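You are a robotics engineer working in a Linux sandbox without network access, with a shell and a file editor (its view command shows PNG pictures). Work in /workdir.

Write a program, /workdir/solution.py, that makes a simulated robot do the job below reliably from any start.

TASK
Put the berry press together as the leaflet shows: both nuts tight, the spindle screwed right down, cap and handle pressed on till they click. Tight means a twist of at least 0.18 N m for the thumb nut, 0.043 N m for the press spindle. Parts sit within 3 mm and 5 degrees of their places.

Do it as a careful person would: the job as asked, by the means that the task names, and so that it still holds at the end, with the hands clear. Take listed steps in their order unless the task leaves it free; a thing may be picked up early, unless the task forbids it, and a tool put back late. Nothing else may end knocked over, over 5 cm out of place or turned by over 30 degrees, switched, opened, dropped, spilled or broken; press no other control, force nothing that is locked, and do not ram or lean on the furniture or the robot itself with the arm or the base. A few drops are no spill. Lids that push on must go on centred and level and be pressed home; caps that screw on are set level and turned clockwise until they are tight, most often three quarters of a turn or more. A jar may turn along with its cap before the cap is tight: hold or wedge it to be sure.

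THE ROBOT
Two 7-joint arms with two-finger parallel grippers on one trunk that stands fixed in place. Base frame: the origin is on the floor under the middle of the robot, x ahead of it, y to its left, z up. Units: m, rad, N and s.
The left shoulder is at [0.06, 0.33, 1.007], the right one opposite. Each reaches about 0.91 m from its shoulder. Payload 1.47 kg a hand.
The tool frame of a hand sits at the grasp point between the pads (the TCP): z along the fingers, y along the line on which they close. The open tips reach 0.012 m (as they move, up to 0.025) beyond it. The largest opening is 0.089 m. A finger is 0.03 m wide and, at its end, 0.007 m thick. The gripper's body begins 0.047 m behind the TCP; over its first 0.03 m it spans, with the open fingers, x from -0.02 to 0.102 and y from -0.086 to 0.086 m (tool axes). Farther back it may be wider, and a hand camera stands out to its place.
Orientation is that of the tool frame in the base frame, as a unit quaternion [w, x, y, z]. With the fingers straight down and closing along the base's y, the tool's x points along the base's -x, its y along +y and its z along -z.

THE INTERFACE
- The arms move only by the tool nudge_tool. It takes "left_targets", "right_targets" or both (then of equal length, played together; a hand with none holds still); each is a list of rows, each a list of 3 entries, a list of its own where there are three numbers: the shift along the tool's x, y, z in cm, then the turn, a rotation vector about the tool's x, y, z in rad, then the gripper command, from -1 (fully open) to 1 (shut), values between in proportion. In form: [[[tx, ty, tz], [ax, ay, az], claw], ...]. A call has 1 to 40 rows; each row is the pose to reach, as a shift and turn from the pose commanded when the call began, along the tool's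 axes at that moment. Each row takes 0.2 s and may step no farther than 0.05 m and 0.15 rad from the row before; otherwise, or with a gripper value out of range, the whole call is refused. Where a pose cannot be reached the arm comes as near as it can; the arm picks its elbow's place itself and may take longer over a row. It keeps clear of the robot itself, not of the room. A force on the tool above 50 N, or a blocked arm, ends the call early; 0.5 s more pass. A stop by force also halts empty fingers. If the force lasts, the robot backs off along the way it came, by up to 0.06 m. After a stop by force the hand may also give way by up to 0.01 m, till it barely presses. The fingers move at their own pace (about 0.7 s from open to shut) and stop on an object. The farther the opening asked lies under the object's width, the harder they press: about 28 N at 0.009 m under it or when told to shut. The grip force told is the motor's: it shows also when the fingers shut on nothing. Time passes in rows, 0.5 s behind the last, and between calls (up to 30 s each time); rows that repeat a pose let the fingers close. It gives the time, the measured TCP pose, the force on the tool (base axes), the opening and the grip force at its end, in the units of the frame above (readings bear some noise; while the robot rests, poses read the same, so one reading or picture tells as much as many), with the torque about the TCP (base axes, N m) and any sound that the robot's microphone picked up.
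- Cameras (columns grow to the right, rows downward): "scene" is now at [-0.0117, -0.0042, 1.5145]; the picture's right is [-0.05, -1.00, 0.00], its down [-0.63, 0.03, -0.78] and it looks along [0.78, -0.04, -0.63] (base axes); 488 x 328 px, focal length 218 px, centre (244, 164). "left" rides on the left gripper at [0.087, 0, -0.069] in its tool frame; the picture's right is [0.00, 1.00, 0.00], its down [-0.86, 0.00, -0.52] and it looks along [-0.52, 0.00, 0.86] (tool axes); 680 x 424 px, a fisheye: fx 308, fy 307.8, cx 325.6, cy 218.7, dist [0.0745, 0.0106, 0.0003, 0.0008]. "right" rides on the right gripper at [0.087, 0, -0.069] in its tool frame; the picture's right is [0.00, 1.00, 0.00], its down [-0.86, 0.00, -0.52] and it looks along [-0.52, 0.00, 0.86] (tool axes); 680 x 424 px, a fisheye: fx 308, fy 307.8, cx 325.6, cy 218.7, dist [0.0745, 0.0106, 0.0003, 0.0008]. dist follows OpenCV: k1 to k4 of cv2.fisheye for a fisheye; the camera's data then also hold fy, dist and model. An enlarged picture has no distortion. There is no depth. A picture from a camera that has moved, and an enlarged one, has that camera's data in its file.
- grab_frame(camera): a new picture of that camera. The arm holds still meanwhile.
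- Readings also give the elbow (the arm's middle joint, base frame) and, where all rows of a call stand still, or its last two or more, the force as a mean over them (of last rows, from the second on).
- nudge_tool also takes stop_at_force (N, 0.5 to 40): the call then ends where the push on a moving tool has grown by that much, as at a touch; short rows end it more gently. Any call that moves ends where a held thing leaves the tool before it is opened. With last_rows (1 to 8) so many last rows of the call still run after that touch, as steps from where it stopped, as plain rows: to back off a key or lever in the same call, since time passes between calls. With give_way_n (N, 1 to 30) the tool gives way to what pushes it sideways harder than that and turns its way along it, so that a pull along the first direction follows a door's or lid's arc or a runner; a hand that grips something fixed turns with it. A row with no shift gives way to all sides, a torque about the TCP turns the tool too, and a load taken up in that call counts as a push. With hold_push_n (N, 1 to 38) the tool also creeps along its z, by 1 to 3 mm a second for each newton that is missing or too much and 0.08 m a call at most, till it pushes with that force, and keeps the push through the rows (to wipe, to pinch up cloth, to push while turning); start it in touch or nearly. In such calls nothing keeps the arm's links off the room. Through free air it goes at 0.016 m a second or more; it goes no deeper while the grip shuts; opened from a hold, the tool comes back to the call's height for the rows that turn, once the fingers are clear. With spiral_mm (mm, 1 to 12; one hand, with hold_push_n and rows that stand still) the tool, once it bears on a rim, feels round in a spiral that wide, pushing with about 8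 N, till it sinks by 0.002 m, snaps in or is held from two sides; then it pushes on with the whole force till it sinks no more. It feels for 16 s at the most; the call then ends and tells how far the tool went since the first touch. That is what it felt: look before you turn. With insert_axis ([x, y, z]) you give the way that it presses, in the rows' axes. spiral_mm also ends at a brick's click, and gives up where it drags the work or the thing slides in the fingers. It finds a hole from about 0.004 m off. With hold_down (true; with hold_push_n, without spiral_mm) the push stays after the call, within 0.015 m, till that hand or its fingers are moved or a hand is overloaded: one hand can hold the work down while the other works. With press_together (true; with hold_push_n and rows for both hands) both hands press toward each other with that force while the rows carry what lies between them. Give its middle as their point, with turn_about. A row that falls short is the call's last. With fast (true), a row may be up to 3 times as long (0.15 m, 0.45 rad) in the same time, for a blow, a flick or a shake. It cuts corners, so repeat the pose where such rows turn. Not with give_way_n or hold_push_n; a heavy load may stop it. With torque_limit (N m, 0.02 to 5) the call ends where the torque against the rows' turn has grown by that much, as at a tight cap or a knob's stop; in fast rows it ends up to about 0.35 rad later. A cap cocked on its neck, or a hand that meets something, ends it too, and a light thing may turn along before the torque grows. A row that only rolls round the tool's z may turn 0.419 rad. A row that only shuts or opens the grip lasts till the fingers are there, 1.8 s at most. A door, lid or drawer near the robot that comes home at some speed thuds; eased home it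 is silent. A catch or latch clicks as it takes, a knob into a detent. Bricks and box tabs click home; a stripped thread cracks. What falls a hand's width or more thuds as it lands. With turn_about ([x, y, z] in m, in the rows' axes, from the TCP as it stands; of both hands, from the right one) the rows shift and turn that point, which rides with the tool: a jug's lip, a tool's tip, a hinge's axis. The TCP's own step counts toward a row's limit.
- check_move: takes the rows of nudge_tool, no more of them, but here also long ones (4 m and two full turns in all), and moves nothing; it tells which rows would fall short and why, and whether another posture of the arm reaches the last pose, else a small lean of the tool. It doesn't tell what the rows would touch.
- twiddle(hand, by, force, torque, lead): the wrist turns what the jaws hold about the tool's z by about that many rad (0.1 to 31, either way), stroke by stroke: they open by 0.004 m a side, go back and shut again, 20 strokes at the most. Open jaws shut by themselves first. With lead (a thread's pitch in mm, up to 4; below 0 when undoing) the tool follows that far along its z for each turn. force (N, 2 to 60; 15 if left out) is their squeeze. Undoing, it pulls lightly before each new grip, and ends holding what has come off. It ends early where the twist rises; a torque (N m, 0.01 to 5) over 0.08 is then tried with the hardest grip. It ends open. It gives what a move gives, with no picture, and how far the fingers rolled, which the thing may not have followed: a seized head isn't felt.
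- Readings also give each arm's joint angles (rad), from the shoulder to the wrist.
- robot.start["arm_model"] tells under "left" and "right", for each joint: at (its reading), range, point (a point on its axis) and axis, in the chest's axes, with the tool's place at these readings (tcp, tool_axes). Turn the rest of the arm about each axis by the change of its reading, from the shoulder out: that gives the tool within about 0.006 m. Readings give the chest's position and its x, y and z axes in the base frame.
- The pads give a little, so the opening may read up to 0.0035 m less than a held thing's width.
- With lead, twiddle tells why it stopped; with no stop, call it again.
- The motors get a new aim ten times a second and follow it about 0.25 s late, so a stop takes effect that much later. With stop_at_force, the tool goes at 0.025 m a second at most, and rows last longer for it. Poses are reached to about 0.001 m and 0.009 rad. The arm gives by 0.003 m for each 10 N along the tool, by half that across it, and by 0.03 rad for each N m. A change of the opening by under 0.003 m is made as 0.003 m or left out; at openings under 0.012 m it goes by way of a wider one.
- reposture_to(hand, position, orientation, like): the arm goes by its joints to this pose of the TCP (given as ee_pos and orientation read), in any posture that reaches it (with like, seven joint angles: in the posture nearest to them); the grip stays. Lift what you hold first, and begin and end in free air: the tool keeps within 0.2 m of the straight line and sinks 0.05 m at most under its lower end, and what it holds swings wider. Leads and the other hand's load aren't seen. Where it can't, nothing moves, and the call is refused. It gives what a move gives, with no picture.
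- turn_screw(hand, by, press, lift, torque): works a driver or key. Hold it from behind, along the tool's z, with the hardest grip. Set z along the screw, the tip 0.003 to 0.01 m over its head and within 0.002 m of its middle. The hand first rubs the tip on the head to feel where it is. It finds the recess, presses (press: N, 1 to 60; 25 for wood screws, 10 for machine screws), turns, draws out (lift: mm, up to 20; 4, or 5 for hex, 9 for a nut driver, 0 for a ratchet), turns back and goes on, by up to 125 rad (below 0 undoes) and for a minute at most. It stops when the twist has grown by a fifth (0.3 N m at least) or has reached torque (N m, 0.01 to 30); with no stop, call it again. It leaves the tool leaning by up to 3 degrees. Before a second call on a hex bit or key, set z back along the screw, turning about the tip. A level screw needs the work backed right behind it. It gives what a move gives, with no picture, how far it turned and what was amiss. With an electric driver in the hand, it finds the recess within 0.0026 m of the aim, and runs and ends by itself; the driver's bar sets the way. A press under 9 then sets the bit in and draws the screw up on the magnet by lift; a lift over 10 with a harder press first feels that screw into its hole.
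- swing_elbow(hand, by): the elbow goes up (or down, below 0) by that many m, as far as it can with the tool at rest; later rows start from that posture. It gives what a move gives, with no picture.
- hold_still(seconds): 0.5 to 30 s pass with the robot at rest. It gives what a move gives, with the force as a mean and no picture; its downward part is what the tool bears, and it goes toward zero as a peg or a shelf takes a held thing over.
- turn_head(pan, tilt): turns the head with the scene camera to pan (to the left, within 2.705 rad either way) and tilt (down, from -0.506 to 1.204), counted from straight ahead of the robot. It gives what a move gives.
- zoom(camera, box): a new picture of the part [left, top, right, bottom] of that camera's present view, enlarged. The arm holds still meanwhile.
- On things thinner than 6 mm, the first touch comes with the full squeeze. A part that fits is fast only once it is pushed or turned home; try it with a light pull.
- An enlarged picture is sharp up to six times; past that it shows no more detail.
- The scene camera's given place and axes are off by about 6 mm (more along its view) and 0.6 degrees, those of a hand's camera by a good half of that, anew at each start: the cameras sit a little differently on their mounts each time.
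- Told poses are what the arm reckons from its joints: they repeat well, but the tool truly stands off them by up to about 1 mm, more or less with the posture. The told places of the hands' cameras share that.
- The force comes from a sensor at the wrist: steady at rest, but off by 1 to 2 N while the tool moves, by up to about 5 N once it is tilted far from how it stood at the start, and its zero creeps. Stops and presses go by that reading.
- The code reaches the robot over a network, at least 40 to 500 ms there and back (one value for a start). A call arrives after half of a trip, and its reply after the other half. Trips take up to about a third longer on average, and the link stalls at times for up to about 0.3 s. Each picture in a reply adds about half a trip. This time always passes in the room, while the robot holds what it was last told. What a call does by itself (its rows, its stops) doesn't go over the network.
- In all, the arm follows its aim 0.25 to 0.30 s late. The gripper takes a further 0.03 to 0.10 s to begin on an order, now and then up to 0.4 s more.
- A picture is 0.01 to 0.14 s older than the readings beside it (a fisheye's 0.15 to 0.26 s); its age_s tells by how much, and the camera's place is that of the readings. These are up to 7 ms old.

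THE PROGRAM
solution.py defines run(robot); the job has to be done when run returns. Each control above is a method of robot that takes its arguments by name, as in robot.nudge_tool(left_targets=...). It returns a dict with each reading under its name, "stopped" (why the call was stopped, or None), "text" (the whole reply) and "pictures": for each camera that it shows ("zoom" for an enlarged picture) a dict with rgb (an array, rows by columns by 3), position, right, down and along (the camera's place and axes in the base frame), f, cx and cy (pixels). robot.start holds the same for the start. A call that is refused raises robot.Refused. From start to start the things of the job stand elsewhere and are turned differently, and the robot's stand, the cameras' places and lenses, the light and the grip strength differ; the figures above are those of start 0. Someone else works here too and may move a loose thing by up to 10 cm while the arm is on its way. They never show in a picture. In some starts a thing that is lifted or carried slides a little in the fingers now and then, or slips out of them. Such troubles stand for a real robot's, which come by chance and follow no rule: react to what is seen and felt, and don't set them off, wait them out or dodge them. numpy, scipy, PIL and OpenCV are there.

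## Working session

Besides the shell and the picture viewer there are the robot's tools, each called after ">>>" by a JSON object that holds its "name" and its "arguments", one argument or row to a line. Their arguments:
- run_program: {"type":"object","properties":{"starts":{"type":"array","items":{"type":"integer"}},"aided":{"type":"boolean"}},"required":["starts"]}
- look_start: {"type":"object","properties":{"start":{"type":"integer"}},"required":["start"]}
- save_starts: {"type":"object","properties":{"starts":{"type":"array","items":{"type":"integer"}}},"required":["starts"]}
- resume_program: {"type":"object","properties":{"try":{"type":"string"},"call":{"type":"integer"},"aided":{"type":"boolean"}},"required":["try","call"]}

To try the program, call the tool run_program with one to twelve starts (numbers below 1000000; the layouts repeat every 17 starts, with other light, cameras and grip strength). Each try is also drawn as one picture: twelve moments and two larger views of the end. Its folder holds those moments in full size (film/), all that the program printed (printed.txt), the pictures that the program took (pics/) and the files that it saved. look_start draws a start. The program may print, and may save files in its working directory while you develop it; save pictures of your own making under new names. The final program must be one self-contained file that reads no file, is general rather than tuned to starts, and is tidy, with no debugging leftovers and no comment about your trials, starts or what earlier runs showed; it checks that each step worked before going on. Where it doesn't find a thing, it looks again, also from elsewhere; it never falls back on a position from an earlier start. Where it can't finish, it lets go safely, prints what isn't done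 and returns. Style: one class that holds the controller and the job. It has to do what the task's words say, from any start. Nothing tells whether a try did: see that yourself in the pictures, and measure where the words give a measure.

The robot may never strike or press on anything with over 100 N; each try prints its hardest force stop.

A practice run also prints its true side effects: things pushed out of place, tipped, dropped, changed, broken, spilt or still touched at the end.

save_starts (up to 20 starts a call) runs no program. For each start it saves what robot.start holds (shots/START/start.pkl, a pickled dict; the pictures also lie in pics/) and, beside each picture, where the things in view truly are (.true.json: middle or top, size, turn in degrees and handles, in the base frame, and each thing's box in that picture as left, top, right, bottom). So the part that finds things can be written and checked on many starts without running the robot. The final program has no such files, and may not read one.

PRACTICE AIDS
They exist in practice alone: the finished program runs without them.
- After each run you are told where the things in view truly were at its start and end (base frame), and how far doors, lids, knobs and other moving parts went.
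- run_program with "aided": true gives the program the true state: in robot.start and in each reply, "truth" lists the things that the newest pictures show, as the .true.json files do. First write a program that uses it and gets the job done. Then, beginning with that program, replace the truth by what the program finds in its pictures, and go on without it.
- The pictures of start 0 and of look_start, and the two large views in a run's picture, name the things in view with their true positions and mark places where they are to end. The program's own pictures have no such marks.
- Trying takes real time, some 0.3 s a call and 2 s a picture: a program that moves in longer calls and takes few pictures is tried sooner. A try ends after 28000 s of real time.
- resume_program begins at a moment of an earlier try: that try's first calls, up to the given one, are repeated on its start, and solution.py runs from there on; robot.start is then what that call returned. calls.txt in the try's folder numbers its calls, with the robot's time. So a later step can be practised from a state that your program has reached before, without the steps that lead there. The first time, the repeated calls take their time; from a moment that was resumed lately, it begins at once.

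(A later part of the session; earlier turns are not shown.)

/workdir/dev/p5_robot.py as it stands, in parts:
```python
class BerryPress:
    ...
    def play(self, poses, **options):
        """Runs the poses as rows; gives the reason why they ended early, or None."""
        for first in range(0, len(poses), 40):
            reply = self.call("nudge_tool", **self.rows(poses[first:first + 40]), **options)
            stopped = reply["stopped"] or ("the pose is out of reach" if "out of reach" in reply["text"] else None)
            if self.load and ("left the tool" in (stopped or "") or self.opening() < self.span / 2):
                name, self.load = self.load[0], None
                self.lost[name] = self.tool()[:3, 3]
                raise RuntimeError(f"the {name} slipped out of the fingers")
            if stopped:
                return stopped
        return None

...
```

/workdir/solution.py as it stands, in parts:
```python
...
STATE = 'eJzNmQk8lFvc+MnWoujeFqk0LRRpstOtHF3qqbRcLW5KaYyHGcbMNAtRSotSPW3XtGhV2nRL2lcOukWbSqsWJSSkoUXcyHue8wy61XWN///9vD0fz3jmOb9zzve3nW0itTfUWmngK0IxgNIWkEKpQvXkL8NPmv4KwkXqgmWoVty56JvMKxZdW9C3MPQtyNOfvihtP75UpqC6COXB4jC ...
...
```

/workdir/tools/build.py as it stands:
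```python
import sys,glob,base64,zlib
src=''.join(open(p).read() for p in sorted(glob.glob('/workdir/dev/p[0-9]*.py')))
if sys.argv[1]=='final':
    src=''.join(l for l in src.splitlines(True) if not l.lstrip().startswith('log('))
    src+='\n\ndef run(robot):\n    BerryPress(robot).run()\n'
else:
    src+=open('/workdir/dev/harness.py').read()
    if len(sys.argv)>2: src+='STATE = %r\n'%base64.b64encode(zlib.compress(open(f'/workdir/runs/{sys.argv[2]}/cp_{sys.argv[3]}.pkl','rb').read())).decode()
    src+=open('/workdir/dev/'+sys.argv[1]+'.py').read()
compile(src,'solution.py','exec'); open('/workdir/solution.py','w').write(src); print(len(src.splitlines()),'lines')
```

>>> {"name": "resume_program", "arguments": {
  "try": "030_start101",
  "call": 259
}}

```text
start 101: the program ran to its end; ended at 1313 s after 140 calls; force stops 0; side effects: none; picture: runs/039_start101/film.png
truly, at the start (base frame, m): press pan middle [0.591, -0.028, 0.851], turned -84.0 degrees; spout sieve middle [0.751, -0.154, 0.76], turned -46.0 degrees; oak stave middle [0.628, 0.314, 0.793], turned -96.0 degrees; oak stave middle [0.622, 0.262, 0.793], turned -96.0 degrees; oak stave middle [0.617, 0.21, 0.793], turned -96.0 degrees; oak stave middle [0.611, 0.159, 0.793], turned -96.0 degrees; oak stave middle [0.688, 0.307, 0.793], turned -96.0 degrees; oak stave middle [0.682, 0.256, 0.793], turned -96.0 degrees; oak stave middle [0.677, 0.204, 0.793], turned -96.0 degrees; oak stave middle [0.671, 0.152, 0.793], turned -96.0 degrees; basket hoop middle [0.476, 0.228, 0.754], turned -148.0 degrees; press ram middle [0.456, 0.421, 0.791], turned 153.0 degrees; press yoke middle [0.693, -0.291, 0.753], turned -87.0 degrees; thrust cap middle [0.419, -0.232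, 0.746], turned -144.0 degrees; thumb nut middle [0.589, -0.352, 0.748], turned 4.0 degrees; thumb nut middle [0.454, -0.392, 0.748], turned -31.0 degrees
truly, at the end (base frame, m): press pan middle [0.537, -0.009, 0.851], turned -83.0 degrees; spout sieve middle [0.452, -0.019, 0.804], turned -24.0 degrees; oak stave middle [0.535, -0.06, 0.839], turned 164.0 degrees; oak stave middle [0.565, 0.045, 0.839], turned -16.0 degrees; oak stave middle [0.598, 0.02, 0.839], turned -61.0 degrees; oak stave middle [0.523, 0.041, 0.839], turned 29.0 degrees; oak stave middle [0.497, 0.008, 0.839], turned 74.0 degrees; oak stave middle [0.577, -0.055, 0.839], turned 29.0 degrees; oak stave middle [0.603, -0.022, 0.839], turned 75.0 degrees; oak stave middle [0.502, -0.034, 0.839], turned 119.0 degrees; basket hoop middle [0.55, -0.007, 0.887], turned -172.0 degrees; press ram middle [0.55, -0.008, 0.863], turned 100.0 degrees; press yoke middle [0.551, -0.008, 0.943], turned -83.0 degrees; thrust cap middle [0.55, -0.008, 0.912], turned -121.0 degrees; thumb nut middle [0.562, -0.107, 0.958], turned 31.0 degrees; thumb nut middle [0.538, 0.092, 0.958], turned 26.0 degrees
ALL DONE
t 1313 calls 399 cpu 47
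```

```bash
cd /workdir; grep -B3 -A6 "^CATCH" runs/039_start101/log.txt | grep -v "hardest\|^<\|^>" | sed 's/nudge_tool //; s/{.*}//' | cut -c1-200; grep "RISE\|repost" runs/039_start101/log.txt | sed 's/{.*}//' | cut -c1-170; grep "CHECKPOINT" runs/030_start106/log.txt | head -10
```

```text
  #272 t=598 right n=18  pos [562.0, -107.8, 985.3] F [-1.2, -0.6, 3.4] M [0.03, -0.04, 0.02] op 29.9 q 0.9 0.3 -0.5 1.7 0.2 1.2 2.2
  #273 t=600 right n=8  pos [562.0, -107.8, 985.3] F [-0.3, 0.1, -0.4] M [0.01, -0.09, 0.0] op 29.9 q 0.9 0.3 -0.5 1.7 0.2 1.2 2.2 STOP row 5 (right hand): asked
CATCH nut 1 [0.00 0.00 0.00 | 0.00 0.00 0.00] [562.0 -107.8 985.3 yaw -107.5 tilt 0.2]
  #274 t=660 twiddle right n=0  pos [562.5, -106.4, 983.6] F [-0.9, -0.5, 0.3] M [0.04, -0.13, 0.0] op 44.9 q 0.6 0.3 -0.2 1.7 0.0 1.2 2.8
     extra 
  #275 t=721 twiddle right n=0  pos [561.9, -107.3, 980.4] F [-1.0, -0.6, 0.4] M [0.07, -0.14, -0.01] op 44.9 q 0.5 0.3 -0.1 1.7 0.0 1.2 2.8
     extra 
  #276 t=756 twiddle right n=0  pos [562.0, -106.7, 980.3] F [-1.0, -0.6, 0.4] M [0.06, -0.13, 0.0] op 45.2 q 0.2 0.3 0.3 1.7 -0.1 1.2 -0.9 STOP the twist at the wrist rose to the torque asked for
     extra 
--
  #295 t=796 right n=18  pos [538.8, 91.3, 985.4] F [-2.7, -1.3, 4.6] M [0.02, -0.13, 0.01] op 29.9 q 0.8 0.6 -0.1 1.1 0.1 1.4 2.6
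  #296 t=798 right n=8  pos [538.8, 91.3, 985.4] F [-1.9, -0.7, -0.8] M [0.04, -0.15, -0.03] op 29.9 q 0.8 0.6 -0.1 1.1 0.1 1.4 2.6 STOP row 6 (right hand): asked
CATCH nut 2 [0.00 0.00 0.00 | -0.07 0.09 -0.09] [538.8 91.3 985.4 yaw -108.2 tilt 0.6]
  #297 t=860 twiddle right n=0  pos [538.4, 91.4, 982.8] F [-0.9, -0.6, 0.4] M [0.07, -0.12, -0.01] op 44.9 q 0.8 0.6 -0.2 1.1 0.1 1.4 2.7
     extra 
  #298 t=922 twiddle right n=0  pos [537.7, 91.6, 980.3] F [-1.2, -0.7, 0.5] M [0.07, -0.17, -0.01] op 44.9 q 0.9 0.6 -0.2 1.2 0.1 1.4 2.7
     extra 
  #299 t=956 twiddle right n=0  pos [538.6, 91.6, 979.5] F [-1.1, -0.8, 0.1] M [0.1, -0.16, -0.01] op 45.2 q 0.5 0.6 0.3 1.2 -0.2 1.4 -0.4 STOP the twist at the wrist rose to the torque asked for
     extra 
RISE nut 1 -0.2 the twist at the wrist rose to the torque asked for
RISE nut 2 0.0 the twist at the wrist rose to the torque asked for
RISE spindle -0.3 the twist at the wrist rose to the torque asked for
CHECKPOINT 34 look over the table t=87 cpu 22
CHECKPOINT 91 bring the pan within reach t=211 cpu 40
CHECKPOINT 107 put the sieve in t=237 cpu 40
CHECKPOINT 123 put stave 1 in t=264 cpu 41
CHECKPOINT 138 put stave 2 in t=287 cpu 41
CHECKPOINT 153 put stave 3 in t=311 cpu 41
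CHECKPOINT 168 put stave 4 in t=334 cpu 42
CHECKPOINT 183 put stave 5 in t=359 cpu 42
CHECKPOINT 199 put stave 6 in t=385 cpu 43
CHECKPOINT 214 put stave 7 in t=413 cpu 43
```

```bash
cd /workdir && rm -rf dev_ctx9 && cp -r dev dev_ctx9 && python3 tools/build.py e11 && grep -c "^STATE" solution.py
```

```text
2134 lines
0
```

>>> {"name": "run_program", "arguments": {
  "starts": [106,112,113,114,115,116,117,118,119,120,121,122],
  "aided": false
}}

```text
start 106: the program ran to its end; ended at 1241 s after 442 calls; force stops 0; side effects: none; picture: runs/040_start106/film.png
truly, at the start (base frame, m): press pan middle [0.58, 0.037, 0.851], turned -2.0 degrees; spout sieve middle [0.8, -0.37, 0.76], turned 168.0 degrees; oak stave middle [0.634, 0.417, 0.793], turned -75.0 degrees; oak stave middle [0.647, 0.367, 0.793], turned -75.0 degrees; oak stave middle [0.661, 0.317, 0.793], turned -75.0 degrees; oak stave middle [0.674, 0.266, 0.793], turned -75.0 degrees; oak stave middle [0.692, 0.433, 0.793], turned -75.0 degrees; oak stave middle [0.705, 0.382, 0.793], turned -75.0 degrees; oak stave middle [0.719, 0.332, 0.793], turned -75.0 degrees; oak stave middle [0.732, 0.282, 0.793], turned -75.0 degrees; basket hoop middle [0.496, 0.296, 0.754], turned 74.0 degrees; press ram middle [0.505, 0.482, 0.791], turned 15.0 degrees; press yoke middle [0.878, -0.299, 0.753], turned -12.0 degrees; thrust cap middle [0.446, -0.181, 0.746], turned -73.0 degrees; thumb nut middle [0.741, -0.211, 0.748], turned 126.0 degrees; thumb nut middle [0.655, -0.278, 0.748], turned 172.0 degrees
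truly, at the end (base frame, m): press pan middle [0.533, 0.003, 0.851], turned -3.0 degrees; spout sieve middle [0.529, -0.083, 0.804], turned -150.0 degrees; oak stave middle [0.511, -0.033, 0.839], turned -26.0 degrees; oak stave middle [0.483, -0.001, 0.839], turned -71.0 degrees; oak stave middle [0.586, 0.035, 0.839], turned -71.0 degrees; oak stave middle [0.516, 0.068, 0.839], turned 19.0 degrees; oak stave middle [0.484, 0.04, 0.839], turned -116.0 degrees; oak stave middle [0.584, -0.007, 0.839], turned -116.0 degrees; oak stave middle [0.552, -0.035, 0.839], turned -161.0 degrees; oak stave middle [0.558, 0.066, 0.839], turned -26.0 degrees; basket hoop middle [0.533, 0.016, 0.887], turned 39.0 degrees; press ram middle [0.535, 0.016, 0.863], turned -33.0 degrees; press yoke middle [0.534, 0.016, 0.943], turned -3.0 degrees; thrust cap middle [0.535, 0.016, 0.912], turned -46.0 degrees; thumb nut middle [0.434, 0.022, 0.958], turned 170.0 degrees; thumb nut middle [0.634, 0.011, 0.958], turned -172.0 degrees
Trouble: the spindle is not where it was seen
ALL DONE
t 1241 calls 442 cpu 92

start 112: the program ran to its end; ended at 941 s after 355 calls; force stops 0; side effects: none; picture: runs/040_start112/film.png
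truly, at the start (base frame, m): press pan middle [0.626, 0.09, 0.851], turned -3.0 degrees; spout sieve middle [0.664, -0.363, 0.76], turned -104.0 degrees; oak stave middle [0.584, 0.443, 0.793], turned -103.0 degrees; oak stave middle [0.572, 0.392, 0.793], turned -103.0 degrees; oak stave middle [0.56, 0.342, 0.793], turned -103.0 degrees; oak stave middle [0.548, 0.291, 0.793], turned -103.0 degrees; oak stave middle [0.643, 0.429, 0.793], turned -103.0 degrees; oak stave middle [0.63, 0.378, 0.793], turned -103.0 degrees; oak stave middle [0.618, 0.328, 0.793], turned -103.0 degrees; oak stave middle [0.606, 0.277, 0.793], turned -103.0 degrees; basket hoop middle [0.419, 0.128, 0.754], turned -89.0 degrees; press ram middle [0.433, 0.315, 0.791], turned -47.0 degrees; press yoke middle [0.832, -0.251, 0.753], turned 11.0 degrees; thrust cap middle [0.458, -0.157, 0.746], turned -57.0 degrees; thumb nut middle [0.621, -0.215, 0.748], turned -48.0 degrees; thumb nut middle [0.569, -0.374, 0.748], turned -170.0 degrees
truly, at the end (base frame, m): press pan middle [0.588, 0.038, 0.851], turned -3.0 degrees; spout sieve middle [0.585, -0.048, 0.804], turned -76.0 degrees; oak stave middle [0.64, 0.07, 0.839], turned 110.0 degrees; oak stave middle [0.57, 0.102, 0.839], turned -160.0 degrees; oak stave middle [0.537, 0.032, 0.839], turned 110.0 degrees; oak stave middle [0.565, 0.001, 0.839], turned 155.0 degrees; oak stave middle [0.612, 0.101, 0.839], turned 155.0 degrees; oak stave middle [0.607, 0.0, 0.839], turned 20.0 degrees; oak stave middle [0.638, 0.028, 0.839], turned 65.0 degrees; oak stave middle [0.539, 0.074, 0.839], turned 65.0 degrees; basket hoop middle [0.59, 0.051, 0.887], turned -90.0 degrees; press ram middle [0.59, 0.051, 0.863], turned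 -80.0 degrees; press yoke middle [0.588, 0.052, 0.943], turned -3.0 degrees; thrust cap middle [0.59, 0.051, 0.912], turned -45.0 degrees; thumb nut middle [0.489, 0.056, 0.958], turned -15.0 degrees; thumb nut middle [0.569, -0.374, 0.748], turned -170.0 degrees
Trouble: the right camera could not be calibrated
Trouble: the stave 8 is not where it was seen
Trouble: no grip was found on the nut 2
Trouble: no grip was found on the nut 2
Trouble: no grip was found on the nut 2
Trouble: no grip was found on the nut 2
Trouble: no grip was found on the nut 2
Trouble: no grip was found on the nut 2
Trouble: no grip was found on the nut 2
Trouble: no grip was found on the nut 2
Trouble: no grip was found on the nut 2
Trouble: no grip was found on the nut 2
GAVE UP at screw nut 2 on
t 941 calls 355 cpu 1090

start 113: the program ran to its end; ended at 1258 s after 399 calls; force stops 0; side effects: none; picture: runs/040_start113/film.png
truly, at the start (base frame, m): press pan middle [0.621, 0.03, 0.851], turned -90.0 degrees; oak stave middle [0.682, 0.363, 0.793], turned -92.0 degrees; oak stave middle [0.68, 0.311, 0.793], turned -92.0 degrees; oak stave middle [0.678, 0.259, 0.793], turned -92.0 degrees; oak stave middle [0.676, 0.207, 0.793], turned -92.0 degrees; oak stave middle [0.742, 0.361, 0.793], turned -92.0 degrees; oak stave middle [0.74, 0.309, 0.793], turned -92.0 degrees; oak stave middle [0.738, 0.257, 0.793], turned -92.0 degrees; oak stave middle [0.736, 0.205, 0.793], turned -92.0 degrees; basket hoop middle [0.539, 0.261, 0.754], turned -107.0 degrees; press ram middle [0.62, 0.51, 0.791], turned -82.0 degrees; press yoke middle [0.488, -0.227, 0.753], turned 74.0 degrees; thrust cap middle [0.621, -0.245, 0.746], turned -20.0 degrees; thumb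 nut middle [0.868, -0.245, 0.748], turned 4.0 degrees; thumb nut middle [0.75, -0.261, 0.748], turned 132.0 degrees; press spindle middle [0.731, -0.131, 0.751], turned -8.0 degrees
truly, at the end (base frame, m): press pan middle [0.576, 0.013, 0.851], turned -91.0 degrees; spout sieve middle [0.49, 0.014, 0.804], turned 83.0 degrees; oak stave middle [0.641, 0.033, 0.839], turned 112.0 degrees; oak stave middle [0.568, -0.038, 0.839], turned -23.0 degrees; oak stave middle [0.569, 0.064, 0.839], turned 22.0 degrees; oak stave middle [0.641, -0.009, 0.839], turned -113.0 degrees; oak stave middle [0.539, 0.034, 0.839], turned 67.0 degrees; oak stave middle [0.61, -0.038, 0.839], turned 22.0 degrees; oak stave middle [0.539, -0.008, 0.839], turned 112.0 degrees; basket hoop middle [0.589, 0.012, 0.887], turned -122.0 degrees; press ram middle [0.59, 0.012, 0.863], turned -128.0 degrees; press yoke middle [0.59, 0.013, 0.943], turned 89.0 degrees; thrust cap middle [0.59, 0.012, 0.912], turned -7.0 degrees; thumb nut middle [0.591, 0.113, 0.958], turned 23.0 degrees; thumb nut middle [0.589, -0.087, 0.958], turned 136.0 degrees; press spindle middle [0.59, 0.013, 0.955], turned -67.0 degrees
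Trouble: the fingers did not close on the nut 2
ALL DONE
t 1258 calls 399 cpu 93

start 114: the program ran to its end; ended at 1091 s after 361 calls; force stops 0; side effects: none; picture: runs/040_start114/film.png
truly, at the start (base frame, m): press pan middle [0.691, -0.044, 0.851], turned -92.0 degrees; spout sieve middle [0.494, -0.381, 0.76], turned 32.0 degrees; oak stave middle [0.737, 0.343, 0.793], turned -116.0 degrees; oak stave middle [0.714, 0.297, 0.793], turned -116.0 degrees; oak stave middle [0.691, 0.25, 0.793], turned -116.0 degrees; oak stave middle [0.668, 0.203, 0.793], turned -116.0 degrees; oak stave middle [0.79, 0.317, 0.793], turned -116.0 degrees; oak stave middle [0.768, 0.27, 0.793], turned -116.0 degrees; oak stave middle [0.745, 0.224, 0.793], turned -116.0 degrees; oak stave middle [0.722, 0.177, 0.793], turned -116.0 degrees; basket hoop middle [0.494, 0.207, 0.754], turned 159.0 degrees; press ram middle [0.679, 0.489, 0.791], turned 78.0 degrees; press yoke middle [0.709, -0.424, 0.753], turned -91.0 degrees; thrust cap middle [0.486, -0.262, 0.746], turned 152.0 degrees; thumb nut middle [0.572, -0.266, 0.748], turned 153.0 degrees; thumb nut middle [0.573, -0.337, 0.748], turned 121.0 degrees
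truly, at the end (base frame, m): press pan middle [0.574, 0.008, 0.851], turned -91.0 degrees; spout sieve middle [0.488, 0.01, 0.804], turned 77.0 degrees; oak stave middle [0.568, 0.059, 0.839], turned -159.0 degrees; oak stave middle [0.639, 0.027, 0.839], turned 111.0 degrees; oak stave middle [0.565, -0.043, 0.839], turned 156.0 degrees; oak stave middle [0.61, 0.058, 0.839], turned 156.0 degrees; oak stave middle [0.638, -0.014, 0.839], turned 66.0 degrees; oak stave middle [0.537, -0.012, 0.839], turned 111.0 degrees; oak stave middle [0.608, -0.043, 0.839], turned -159.0 degrees; oak stave middle [0.537, 0.029, 0.839], turned 66.0 degrees; basket hoop middle [0.589, 0.007, 0.887], turned 144.0 degrees; press ram middle [0.588, 0.007, 0.863], turned 32.0 degrees; press yoke middle [0.587, 0.008, 0.943], turned 89.0 degrees; thrust cap middle [0.588, 0.007, 0.912], turned 166.0 degrees; thumb nut middle [0.59, 0.108, 0.958], turned 136.0 degrees; thumb nut middle [0.585, -0.092, 0.958], turned 132.0 degrees
ALL DONE
t 1091 calls 361 cpu 50

start 115: the program ran to its end; ended at 1299 s after 400 calls; force stops 0; side effects: none; picture: runs/040_start115/film.png
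truly, at the start (base frame, m): press pan middle [0.684, 0.038, 0.851], turned -83.0 degrees; spout sieve middle [0.558, -0.437, 0.76], turned -35.0 degrees; oak stave middle [0.689, 0.4, 0.793], turned -98.0 degrees; oak stave middle [0.681, 0.349, 0.793], turned -98.0 degrees; oak stave middle [0.674, 0.297, 0.793], turned -98.0 degrees; oak stave middle [0.666, 0.246, 0.793], turned -98.0 degrees; oak stave middle [0.748, 0.391, 0.793], turned -98.0 degrees; oak stave middle [0.741, 0.34, 0.793], turned -98.0 degrees; oak stave middle [0.733, 0.288, 0.793], turned -98.0 degrees; oak stave middle [0.726, 0.237, 0.793], turned -98.0 degrees; basket hoop middle [0.482, 0.239, 0.754], turned -91.0 degrees; press ram middle [0.54, 0.413, 0.791], turned -1.0 degrees; press yoke middle [0.744, -0.323, 0.753], turned -97.0 degrees; thrust cap middle [0.436, -0.275, 0.746], turned -82.0 degrees; thumb nut middle [0.544, -0.326, 0.748], turned -152.0 degrees; thumb nut middle [0.614, -0.334, 0.748], turned 101.0 degrees
truly, at the end (base frame, m): press pan middle [0.559, 0.044, 0.851], turned -82.0 degrees; spout sieve middle [0.473, 0.031, 0.804], turned 17.0 degrees; oak stave middle [0.544, 0.093, 0.839], turned -150.0 degrees; oak stave middle [0.619, 0.074, 0.839], turned 121.0 degrees; oak stave middle [0.558, -0.007, 0.839], turned 166.0 degrees; oak stave middle [0.586, 0.099, 0.839], turned 166.0 degrees; oak stave middle [0.525, 0.017, 0.839], turned -60.0 degrees; oak stave middle [0.625, 0.032, 0.839], turned -104.0 degrees; oak stave middle [0.519, 0.06, 0.839], turned 76.0 degrees; oak stave middle [0.6, -0.001, 0.839], turned -150.0 degrees; basket hoop middle [0.573, 0.046, 0.887], turned -113.0 degrees; press ram middle [0.572, 0.045, 0.863], turned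 -38.0 degrees; press yoke middle [0.572, 0.046, 0.943], turned -82.0 degrees; thrust cap middle [0.572, 0.045, 0.912], turned -59.0 degrees; thumb nut middle [0.557, 0.145, 0.958], turned 137.0 degrees; thumb nut middle [0.587, -0.053, 0.958], turned 139.0 degrees
Trouble: the sieve is not where it was seen
ALL DONE
t 1299 calls 400 cpu 86

start 116: the program ran to its end; ended at 1321 s after 511 calls; force stops 2, the hardest at 50 N; side effects: none; picture: runs/040_start116/film.png
truly, at the start (base frame, m): press pan middle [0.615, 0.042, 0.851], turned 6.0 degrees; spout sieve middle [0.505, -0.102, 0.76], turned -161.0 degrees; oak stave middle [0.713, 0.371, 0.793], turned -95.0 degrees; oak stave middle [0.708, 0.319, 0.793], turned -95.0 degrees; oak stave middle [0.704, 0.267, 0.793], turned -95.0 degrees; oak stave middle [0.699, 0.215, 0.793], turned -95.0 degrees; oak stave middle [0.772, 0.366, 0.793], turned -95.0 degrees; oak stave middle [0.768, 0.314, 0.793], turned -95.0 degrees; oak stave middle [0.764, 0.262, 0.793], turned -95.0 degrees; oak stave middle [0.759, 0.21, 0.793], turned -95.0 degrees; basket hoop middle [0.548, 0.34, 0.754], turned -124.0 degrees; press ram middle [0.762, 0.503, 0.791], turned 178.0 degrees; press yoke middle [0.914, -0.234, 0.753], turned -7.0 degrees; thrust cap middle [0.546, -0.199, 0.746], turned 99.0 degrees; thumb nut middle [0.797, -0.151, 0.748], turned -83.0 degrees; thumb nut middle [0.627, -0.253, 0.748], turned -25.0 degrees
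truly, at the end (base frame, m): press pan middle [0.573, 0.044, 0.851], turned 9.0 degrees; spout sieve middle [0.586, -0.041, 0.804], turned -159.0 degrees; oak stave middle [0.542, 0.104, 0.839], turned -149.0 degrees; oak stave middle [0.524, 0.029, 0.839], turned 121.0 degrees; oak stave middle [0.558, 0.004, 0.839], turned -14.0 degrees; oak stave middle [0.618, 0.086, 0.839], turned -59.0 degrees; oak stave middle [0.584, 0.111, 0.839], turned 166.0 degrees; oak stave middle [0.624, 0.044, 0.839], turned 76.0 degrees; oak stave middle [0.517, 0.071, 0.839], turned 76.0 degrees; oak stave middle [0.599, 0.011, 0.839], turned 31.0 degrees; basket hoop middle [0.572, 0.057, 0.887], turned -159.0 degrees; press ram middle [0.57, 0.057, 0.863], turned 126.0 degrees; press yoke middle [0.571, 0.058, 0.943], turned 9.0 degrees; thrust cap middle [0.57, 0.057, 0.912], turned 123.0 degrees; thumb nut middle [0.472, 0.042, 0.958], turned -118.0 degrees; thumb nut middle [0.67, 0.072, 0.958], turned -57.0 degrees
Trouble: stopped in row 11 (left hand): the force on the tool passed its limit at 50 N (the readings are from after the stop); the commanded pose is now the mea
Trouble: the sieve is not where it was seen
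Trouble: stopped in row 2 (right hand): the force on the tool passed its limit at 50 N (the readings are from after the stop); the commanded pose is now the mea
ALL DONE
t 1321 calls 511 cpu 82

start 117: the program ran to its end; ended at 1130 s after 344 calls; force stops 0; side effects: none; picture: runs/040_start117/film.png
truly, at the start (base frame, m): press pan middle [0.578, -0.006, 0.851], turned 91.0 degrees; spout sieve middle [0.382, 0.081, 0.76], turned 161.0 degrees; oak stave middle [0.685, 0.354, 0.793], turned -113.0 degrees; oak stave middle [0.664, 0.307, 0.793], turned -113.0 degrees; oak stave middle [0.643, 0.259, 0.793], turned -113.0 degrees; oak stave middle [0.623, 0.211, 0.793], turned -113.0 degrees; oak stave middle [0.74, 0.33, 0.793], turned -113.0 degrees; oak stave middle [0.719, 0.283, 0.793], turned -113.0 degrees; oak stave middle [0.698, 0.235, 0.793], turned -113.0 degrees; oak stave middle [0.678, 0.187, 0.793], turned -113.0 degrees; basket hoop middle [0.482, 0.206, 0.754], turned -93.0 degrees; press ram middle [0.443, 0.363, 0.791], turned 118.0 degrees; press yoke middle [0.696, -0.359, 0.753], turned 81.0 degrees; thrust cap middle [0.47, -0.202, 0.746], turned -133.0 degrees; thumb nut middle [0.581, -0.324, 0.748], turned -117.0 degrees; thumb nut middle [0.606, -0.392, 0.748], turned 139.0 degrees
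truly, at the end (base frame, m): press pan middle [0.578, -0.006, 0.851], turned 91.0 degrees; spout sieve middle [0.664, -0.006, 0.804], turned 177.0 degrees; oak stave middle [0.542, 0.044, 0.839], turned -157.0 degrees; oak stave middle [0.614, 0.016, 0.839], turned 113.0 degrees; oak stave middle [0.543, -0.057, 0.839], turned 158.0 degrees; oak stave middle [0.584, 0.045, 0.839], turned 157.0 degrees; oak stave middle [0.514, -0.027, 0.839], turned -67.0 degrees; oak stave middle [0.615, -0.026, 0.839], turned -112.0 degrees; oak stave middle [0.513, 0.014, 0.839], turned 68.0 degrees; oak stave middle [0.585, -0.057, 0.839], turned -157.0 degrees; basket hoop middle [0.565, -0.007, 0.887], turned -94.0 degrees; press ram middle [0.565, -0.007, 0.863], turned 89.0 degrees; press yoke middle [0.564, -0.006, 0.943], turned 91.0 degrees; thrust cap middle [0.565, -0.007, 0.912], turned -103.0 degrees; thumb nut middle [0.565, -0.106, 0.958], turned -104.0 degrees; thumb nut middle [0.563, 0.094, 0.958], turned 144.0 degrees
ALL DONE
t 1130 calls 344 cpu 50

start 118: the program ran to its end; ended at 1335 s after 407 calls; force stops 0; side effects: none; picture: runs/040_start118/film.png
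truly, at the start (base frame, m): press pan middle [0.591, -0.028, 0.851], turned -84.0 degrees; spout sieve middle [0.751, -0.154, 0.76], turned -46.0 degrees; oak stave middle [0.628, 0.313, 0.793], turned -96.0 degrees; oak stave middle [0.623, 0.262, 0.793], turned -96.0 degrees; oak stave middle [0.617, 0.21, 0.793], turned -96.0 degrees; oak stave middle [0.611, 0.158, 0.793], turned -96.0 degrees; oak stave middle [0.688, 0.307, 0.793], turned -96.0 degrees; oak stave middle [0.682, 0.255, 0.793], turned -96.0 degrees; oak stave middle [0.677, 0.204, 0.793], turned -96.0 degrees; oak stave middle [0.671, 0.152, 0.793], turned -96.0 degrees; basket hoop middle [0.476, 0.228, 0.754], turned -148.0 degrees; press ram middle [0.457, 0.421, 0.791], turned 153.0 degrees; press yoke middle [0.693, -0.291, 0.753], turned -87.0 degrees; thrust cap middle [0.418, -0.232, 0.746], turned -144.0 degrees; thumb nut middle [0.589, -0.352, 0.748], turned 4.0 degrees; thumb nut middle [0.454, -0.392, 0.748], turned -31.0 degrees
truly, at the end (base frame, m): press pan middle [0.536, -0.009, 0.851], turned -83.0 degrees; spout sieve middle [0.451, -0.019, 0.804], turned -24.0 degrees; oak stave middle [0.535, -0.06, 0.839], turned 164.0 degrees; oak stave middle [0.565, 0.045, 0.839], turned -16.0 degrees; oak stave middle [0.598, 0.019, 0.839], turned -61.0 degrees; oak stave middle [0.523, 0.04, 0.839], turned 29.0 degrees; oak stave middle [0.497, 0.008, 0.839], turned 74.0 degrees; oak stave middle [0.577, -0.055, 0.839], turned 29.0 degrees; oak stave middle [0.602, -0.023, 0.839], turned 74.0 degrees; oak stave middle [0.502, -0.034, 0.839], turned 119.0 degrees; basket hoop middle [0.55, -0.008, 0.887], turned -171.0 degrees; press ram middle [0.551, -0.008, 0.863],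 turned 100.0 degrees; press yoke middle [0.55, -0.007, 0.943], turned -83.0 degrees; thrust cap middle [0.551, -0.008, 0.912], turned -121.0 degrees; thumb nut middle [0.561, -0.107, 0.958], turned 30.0 degrees; thumb nut middle [0.538, 0.092, 0.958], turned -43.0 degrees
ALL DONE
t 1335 calls 407 cpu 87

start 119: the program ran to its end; ended at 1196 s after 407 calls; force stops 0; side effects: none; picture: runs/040_start119/film.png
truly, at the start (base frame, m): press pan middle [0.664, 0.081, 0.851], turned -89.0 degrees; spout sieve middle [0.461, 0.048, 0.76], turned -172.0 degrees; oak stave middle [0.665, 0.437, 0.793], turned -84.0 degrees; oak stave middle [0.671, 0.386, 0.793], turned -84.0 degrees; oak stave middle [0.677, 0.334, 0.793], turned -84.0 degrees; oak stave middle [0.682, 0.282, 0.793], turned -84.0 degrees; oak stave middle [0.725, 0.444, 0.793], turned -84.0 degrees; oak stave middle [0.731, 0.392, 0.793], turned -84.0 degrees; oak stave middle [0.736, 0.341, 0.793], turned -84.0 degrees; oak stave middle [0.742, 0.289, 0.793], turned -84.0 degrees; basket hoop middle [0.527, 0.323, 0.754], turned 83.0 degrees; press ram middle [0.58, 0.571, 0.791], turned 131.0 degrees; press yoke middle [0.785, -0.21, 0.753], turned 178.0 degrees; thrust cap middle [0.534, -0.166, 0.746], turned -107.0 degrees; thumb nut middle [0.617, -0.248, 0.748], turned -50.0 degrees; thumb nut middle [0.8, -0.286, 0.748], turned 149.0 degrees
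truly, at the end (base frame, m): press pan middle [0.549, 0.03, 0.851], turned -89.0 degrees; spout sieve middle [0.463, 0.029, 0.804], turned -170.0 degrees; oak stave middle [0.542, -0.021, 0.839], turned 158.0 degrees; oak stave middle [0.582, 0.081, 0.839], turned -21.0 degrees; oak stave middle [0.613, 0.051, 0.839], turned -66.0 degrees; oak stave middle [0.541, 0.08, 0.839], turned 24.0 degrees; oak stave middle [0.511, 0.05, 0.839], turned 69.0 degrees; oak stave middle [0.584, -0.021, 0.839], turned 24.0 degrees; oak stave middle [0.613, 0.01, 0.839], turned 69.0 degrees; oak stave middle [0.512, 0.008, 0.839], turned 113.0 degrees; basket hoop middle [0.563, 0.029, 0.887], turned 68.0 degrees; press ram middle [0.562, 0.029, 0.863], turned 73.0 degrees; press yoke middle [0.563, 0.029, 0.943], turned -89.0 degrees; thrust cap middle [0.562, 0.029, 0.912], turned -91.0 degrees; thumb nut middle [0.563, -0.07, 0.958], turned -39.0 degrees; thumb nut middle [0.561, 0.13, 0.958], turned 140.0 degrees
ALL DONE
t 1196 calls 407 cpu 71

start 120: the program ran to its end; ended at 1343 s after 405 calls; force stops 0; side effects: none; picture: runs/040_start120/film.png
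truly, at the start (base frame, m): press pan middle [0.606, -0.024, 0.851], turned -82.0 degrees; spout sieve middle [0.783, -0.235, 0.76], turned 136.0 degrees; oak stave middle [0.638, 0.322, 0.793], turned -72.0 degrees; oak stave middle [0.654, 0.272, 0.793], turned -72.0 degrees; oak stave middle [0.67, 0.223, 0.793], turned -72.0 degrees; oak stave middle [0.685, 0.173, 0.793], turned -72.0 degrees; oak stave middle [0.695, 0.34, 0.793], turned -72.0 degrees; oak stave middle [0.711, 0.291, 0.793], turned -72.0 degrees; oak stave middle [0.727, 0.241, 0.793], turned -72.0 degrees; oak stave middle [0.743, 0.192, 0.793], turned -72.0 degrees; basket hoop middle [0.508, 0.205, 0.754], turned -85.0 degrees; press ram middle [0.53, 0.469, 0.791], turned -126.0 degrees; press yoke middle [0.685, -0.3, 0.753], turned -90.0 degrees; thrust cap middle [0.431, -0.325, 0.746], turned 106.0 degrees; thumb nut middle [0.521, -0.414, 0.748], turned 98.0 degrees; thumb nut middle [0.561, -0.335, 0.748], turned -101.0 degrees
truly, at the end (base frame, m): press pan middle [0.561, -0.012, 0.851], turned -82.0 degrees; spout sieve middle [0.475, -0.024, 0.804], turned -177.0 degrees; oak stave middle [0.588, 0.043, 0.839], turned -14.0 degrees; oak stave middle [0.56, -0.063, 0.839], turned -14.0 degrees; oak stave middle [0.621, 0.018, 0.839], turned -59.0 degrees; oak stave middle [0.52, 0.003, 0.839], turned -104.0 degrees; oak stave middle [0.546, 0.037, 0.839], turned 31.0 degrees; oak stave middle [0.602, -0.057, 0.839], turned 31.0 degrees; oak stave middle [0.627, -0.024, 0.839], turned 76.0 degrees; oak stave middle [0.527, -0.039, 0.839], turned 121.0 degrees; basket hoop middle [0.575, -0.011, 0.887], turned -93.0 degrees; press ram middle [0.574, -0.011, 0.863],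 turned 179.0 degrees; press yoke middle [0.574, -0.01, 0.943], turned -82.0 degrees; thrust cap middle [0.574, -0.011, 0.912], turned 144.0 degrees; thumb nut middle [0.588, -0.109, 0.958], turned 145.0 degrees; thumb nut middle [0.559, 0.089, 0.958], turned -99.0 degrees
Trouble: the yoke is not where it was seen
Trouble: the spindle is not where it was seen
Trouble: the spindle is not where it was seen
ALL DONE
t 1342 calls 405 cpu 115

start 121: the program ran to its end; ended at 1279 s after 389 calls; force stops 0; side effects: none; picture: runs/040_start121/film.png
truly, at the start (base frame, m): press pan middle [0.637, 0.037, 0.851], turned -86.0 degrees; spout sieve middle [0.392, 0.125, 0.76], turned 73.0 degrees; oak stave middle [0.668, 0.414, 0.793], turned -101.0 degrees; oak stave middle [0.659, 0.363, 0.793], turned -101.0 degrees; oak stave middle [0.649, 0.312, 0.793], turned -101.0 degrees; oak stave middle [0.64, 0.261, 0.793], turned -101.0 degrees; oak stave middle [0.727, 0.403, 0.793], turned -101.0 degrees; oak stave middle [0.718, 0.352, 0.793], turned -101.0 degrees; oak stave middle [0.708, 0.301, 0.793], turned -101.0 degrees; oak stave middle [0.699, 0.25, 0.793], turned -101.0 degrees; basket hoop middle [0.457, 0.261, 0.754], turned -172.0 degrees; press ram middle [0.432, 0.403, 0.791], turned 0.0 degrees; press yoke middle [0.725, -0.221, 0.753], turned -96.0 degrees; thrust cap middle [0.495, -0.23, 0.746], turned -134.0 degrees; thumb nut middle [0.656, -0.287, 0.748], turned -54.0 degrees; thumb nut middle [0.599, -0.341, 0.748], turned -164.0 degrees
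truly, at the end (base frame, m): press pan middle [0.534, 0.063, 0.851], turned -86.0 degrees; spout sieve middle [0.449, 0.057, 0.804], turned 62.0 degrees; oak stave middle [0.523, 0.113, 0.839], turned -154.0 degrees; oak stave middle [0.597, 0.088, 0.839], turned 116.0 degrees; oak stave middle [0.53, 0.012, 0.839], turned 161.0 degrees; oak stave middle [0.565, 0.116, 0.839], turned 161.0 degrees; oak stave middle [0.499, 0.04, 0.839], turned -64.0 degrees; oak stave middle [0.6, 0.047, 0.839], turned -108.0 degrees; oak stave middle [0.496, 0.082, 0.839], turned 71.0 degrees; oak stave middle [0.572, 0.015, 0.839], turned -154.0 degrees; basket hoop middle [0.548, 0.065, 0.887], turned -168.0 degrees; press ram middle [0.549, 0.064, 0.863], turned -42.0 degrees; press yoke middle [0.548, 0.064, 0.943], turned -86.0 degrees; thrust cap middle [0.549, 0.064, 0.912], turned -116.0 degrees; thumb nut middle [0.541, 0.164, 0.958], turned -33.0 degrees; thumb nut middle [0.555, -0.035, 0.958], turned -159.0 degrees
Trouble: stopped in row 21 (left hand): the held thing left the tool; the commanded pose is now the measured one
ALL DONE
t 1279 calls 389 cpu 58

start 122: the program ran to its end; ended at 1255 s after 392 calls; force stops 0; side effects: none; picture: runs/040_start122/film.png
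truly, at the start (base frame, m): press pan middle [0.569, 0.091, 0.851], turned -98.0 degrees; spout sieve middle [0.722, 0.126, 0.76], turned 44.0 degrees; oak stave middle [0.632, 0.427, 0.793], turned -92.0 degrees; oak stave middle [0.63, 0.375, 0.793], turned -92.0 degrees; oak stave middle [0.628, 0.323, 0.793], turned -92.0 degrees; oak stave middle [0.626, 0.272, 0.793], turned -92.0 degrees; oak stave middle [0.692, 0.425, 0.793], turned -92.0 degrees; oak stave middle [0.69, 0.373, 0.793], turned -92.0 degrees; oak stave middle [0.688, 0.321, 0.793], turned -92.0 degrees; oak stave middle [0.686, 0.269, 0.793], turned -92.0 degrees; basket hoop middle [0.452, 0.333, 0.754], turned 8.0 degrees; press ram middle [0.516, 0.517, 0.791], turned -104.0 degrees; press yoke middle [0.745, -0.287, 0.753], turned -69.0 degrees; thrust cap middle [0.396, -0.03, 0.746], turned -15.0 degrees; thumb nut middle [0.594, -0.198, 0.748], turned -91.0 degrees; thumb nut middle [0.625, -0.299, 0.748], turned -148.0 degrees
truly, at the end (base frame, m): press pan middle [0.534, 0.077, 0.851], turned -98.0 degrees; spout sieve middle [0.448, 0.089, 0.804], turned 19.0 degrees; oak stave middle [0.561, 0.022, 0.839], turned -165.0 degrees; oak stave middle [0.533, 0.128, 0.839], turned -165.0 degrees; oak stave middle [0.52, 0.028, 0.839], turned 149.0 degrees; oak stave middle [0.575, 0.122, 0.839], turned -31.0 degrees; oak stave middle [0.494, 0.061, 0.839], turned -76.0 degrees; oak stave middle [0.499, 0.103, 0.839], turned 60.0 degrees; oak stave middle [0.6, 0.089, 0.839], turned 104.0 degrees; oak stave middle [0.594, 0.047, 0.839], turned 60.0 degrees; basket hoop middle [0.547, 0.075, 0.887], turned -15.0 degrees; press ram middle [0.547, 0.075, 0.863], turned -144.0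 degrees; press yoke middle [0.547, 0.075, 0.943], turned 82.0 degrees; thrust cap middle [0.547, 0.075, 0.912], turned 7.0 degrees; thumb nut middle [0.533, -0.024, 0.958], turned -109.0 degrees; thumb nut middle [0.561, 0.174, 0.958], turned -110.0 degrees
ALL DONE
t 1255 calls 392 cpu 81
```

```bash
cd /workdir; ls; ls runs | tail -20; cat tools/sl.sh; wc -l dev/*.py
```

```text
dev
dev_ctx4
dev_ctx5
dev_ctx7
dev_ctx8
dev_ctx9
final_candidate_a.txt
final_candidate_b.txt
pics
runs
shots
solution.py
start0
tools
v
032_start106
033_start106
034_start101
035_start101
036_start101
037_start101
038_start101
039_start101
040_start106
040_start112
040_start113
040_start114
040_start115
040_start116
040_start117
040_start118
040_start119
040_start120
040_start121
040_start122
#!/bin/bash
# short log: sl.sh RUN FROM_PATTERN NLINES [all]
awk -v p="$2" '$0~p{f=1} f' /workdir/runs/$1/log.txt | grep -v "extra {.hardest\|extra {.stops so\|^> \| check \|^< check_load\|^< lower_into\|^< recover" | sed 's/ M \[[^]]*\]//; s/ q [-0-9. ]*/ /; s/nudge_tool //; s/cpu [0-9.]* //; s/stop_at_force/sf/' | ( [ -n "$4" ] && cat || grep -v "^  #[0-9]* t=[0-9]* [lr][a-z]* n=[0-9]*  pos" ) | cut -c1-190 | head -$3
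    61 dev/base0.py
    10 dev/e1.py
    34 dev/e10.py
    16 dev/e11.py
    32 dev/e12.py
    29 dev/e13.py
    10 dev/e14.py
     8 dev/e15.py
    22 dev/e16.py
    32 dev/e2.py
    32 dev/e3.py
    37 dev/e4.py
    21 dev/e5.py
    17 dev/e6.py
     3 dev/e7.py
    42 dev/e8.py
    25 dev/e9.py
    69 dev/harness.py
   272 dev/p1_geom.py
   202 dev/p2_parts.py
   299 dev/p3_find.py
   139 dev/p4_hand.py
   388 dev/p5_robot.py
   571 dev/p6_job.py
   178 dev/p7_steps.py
  2549 total
```

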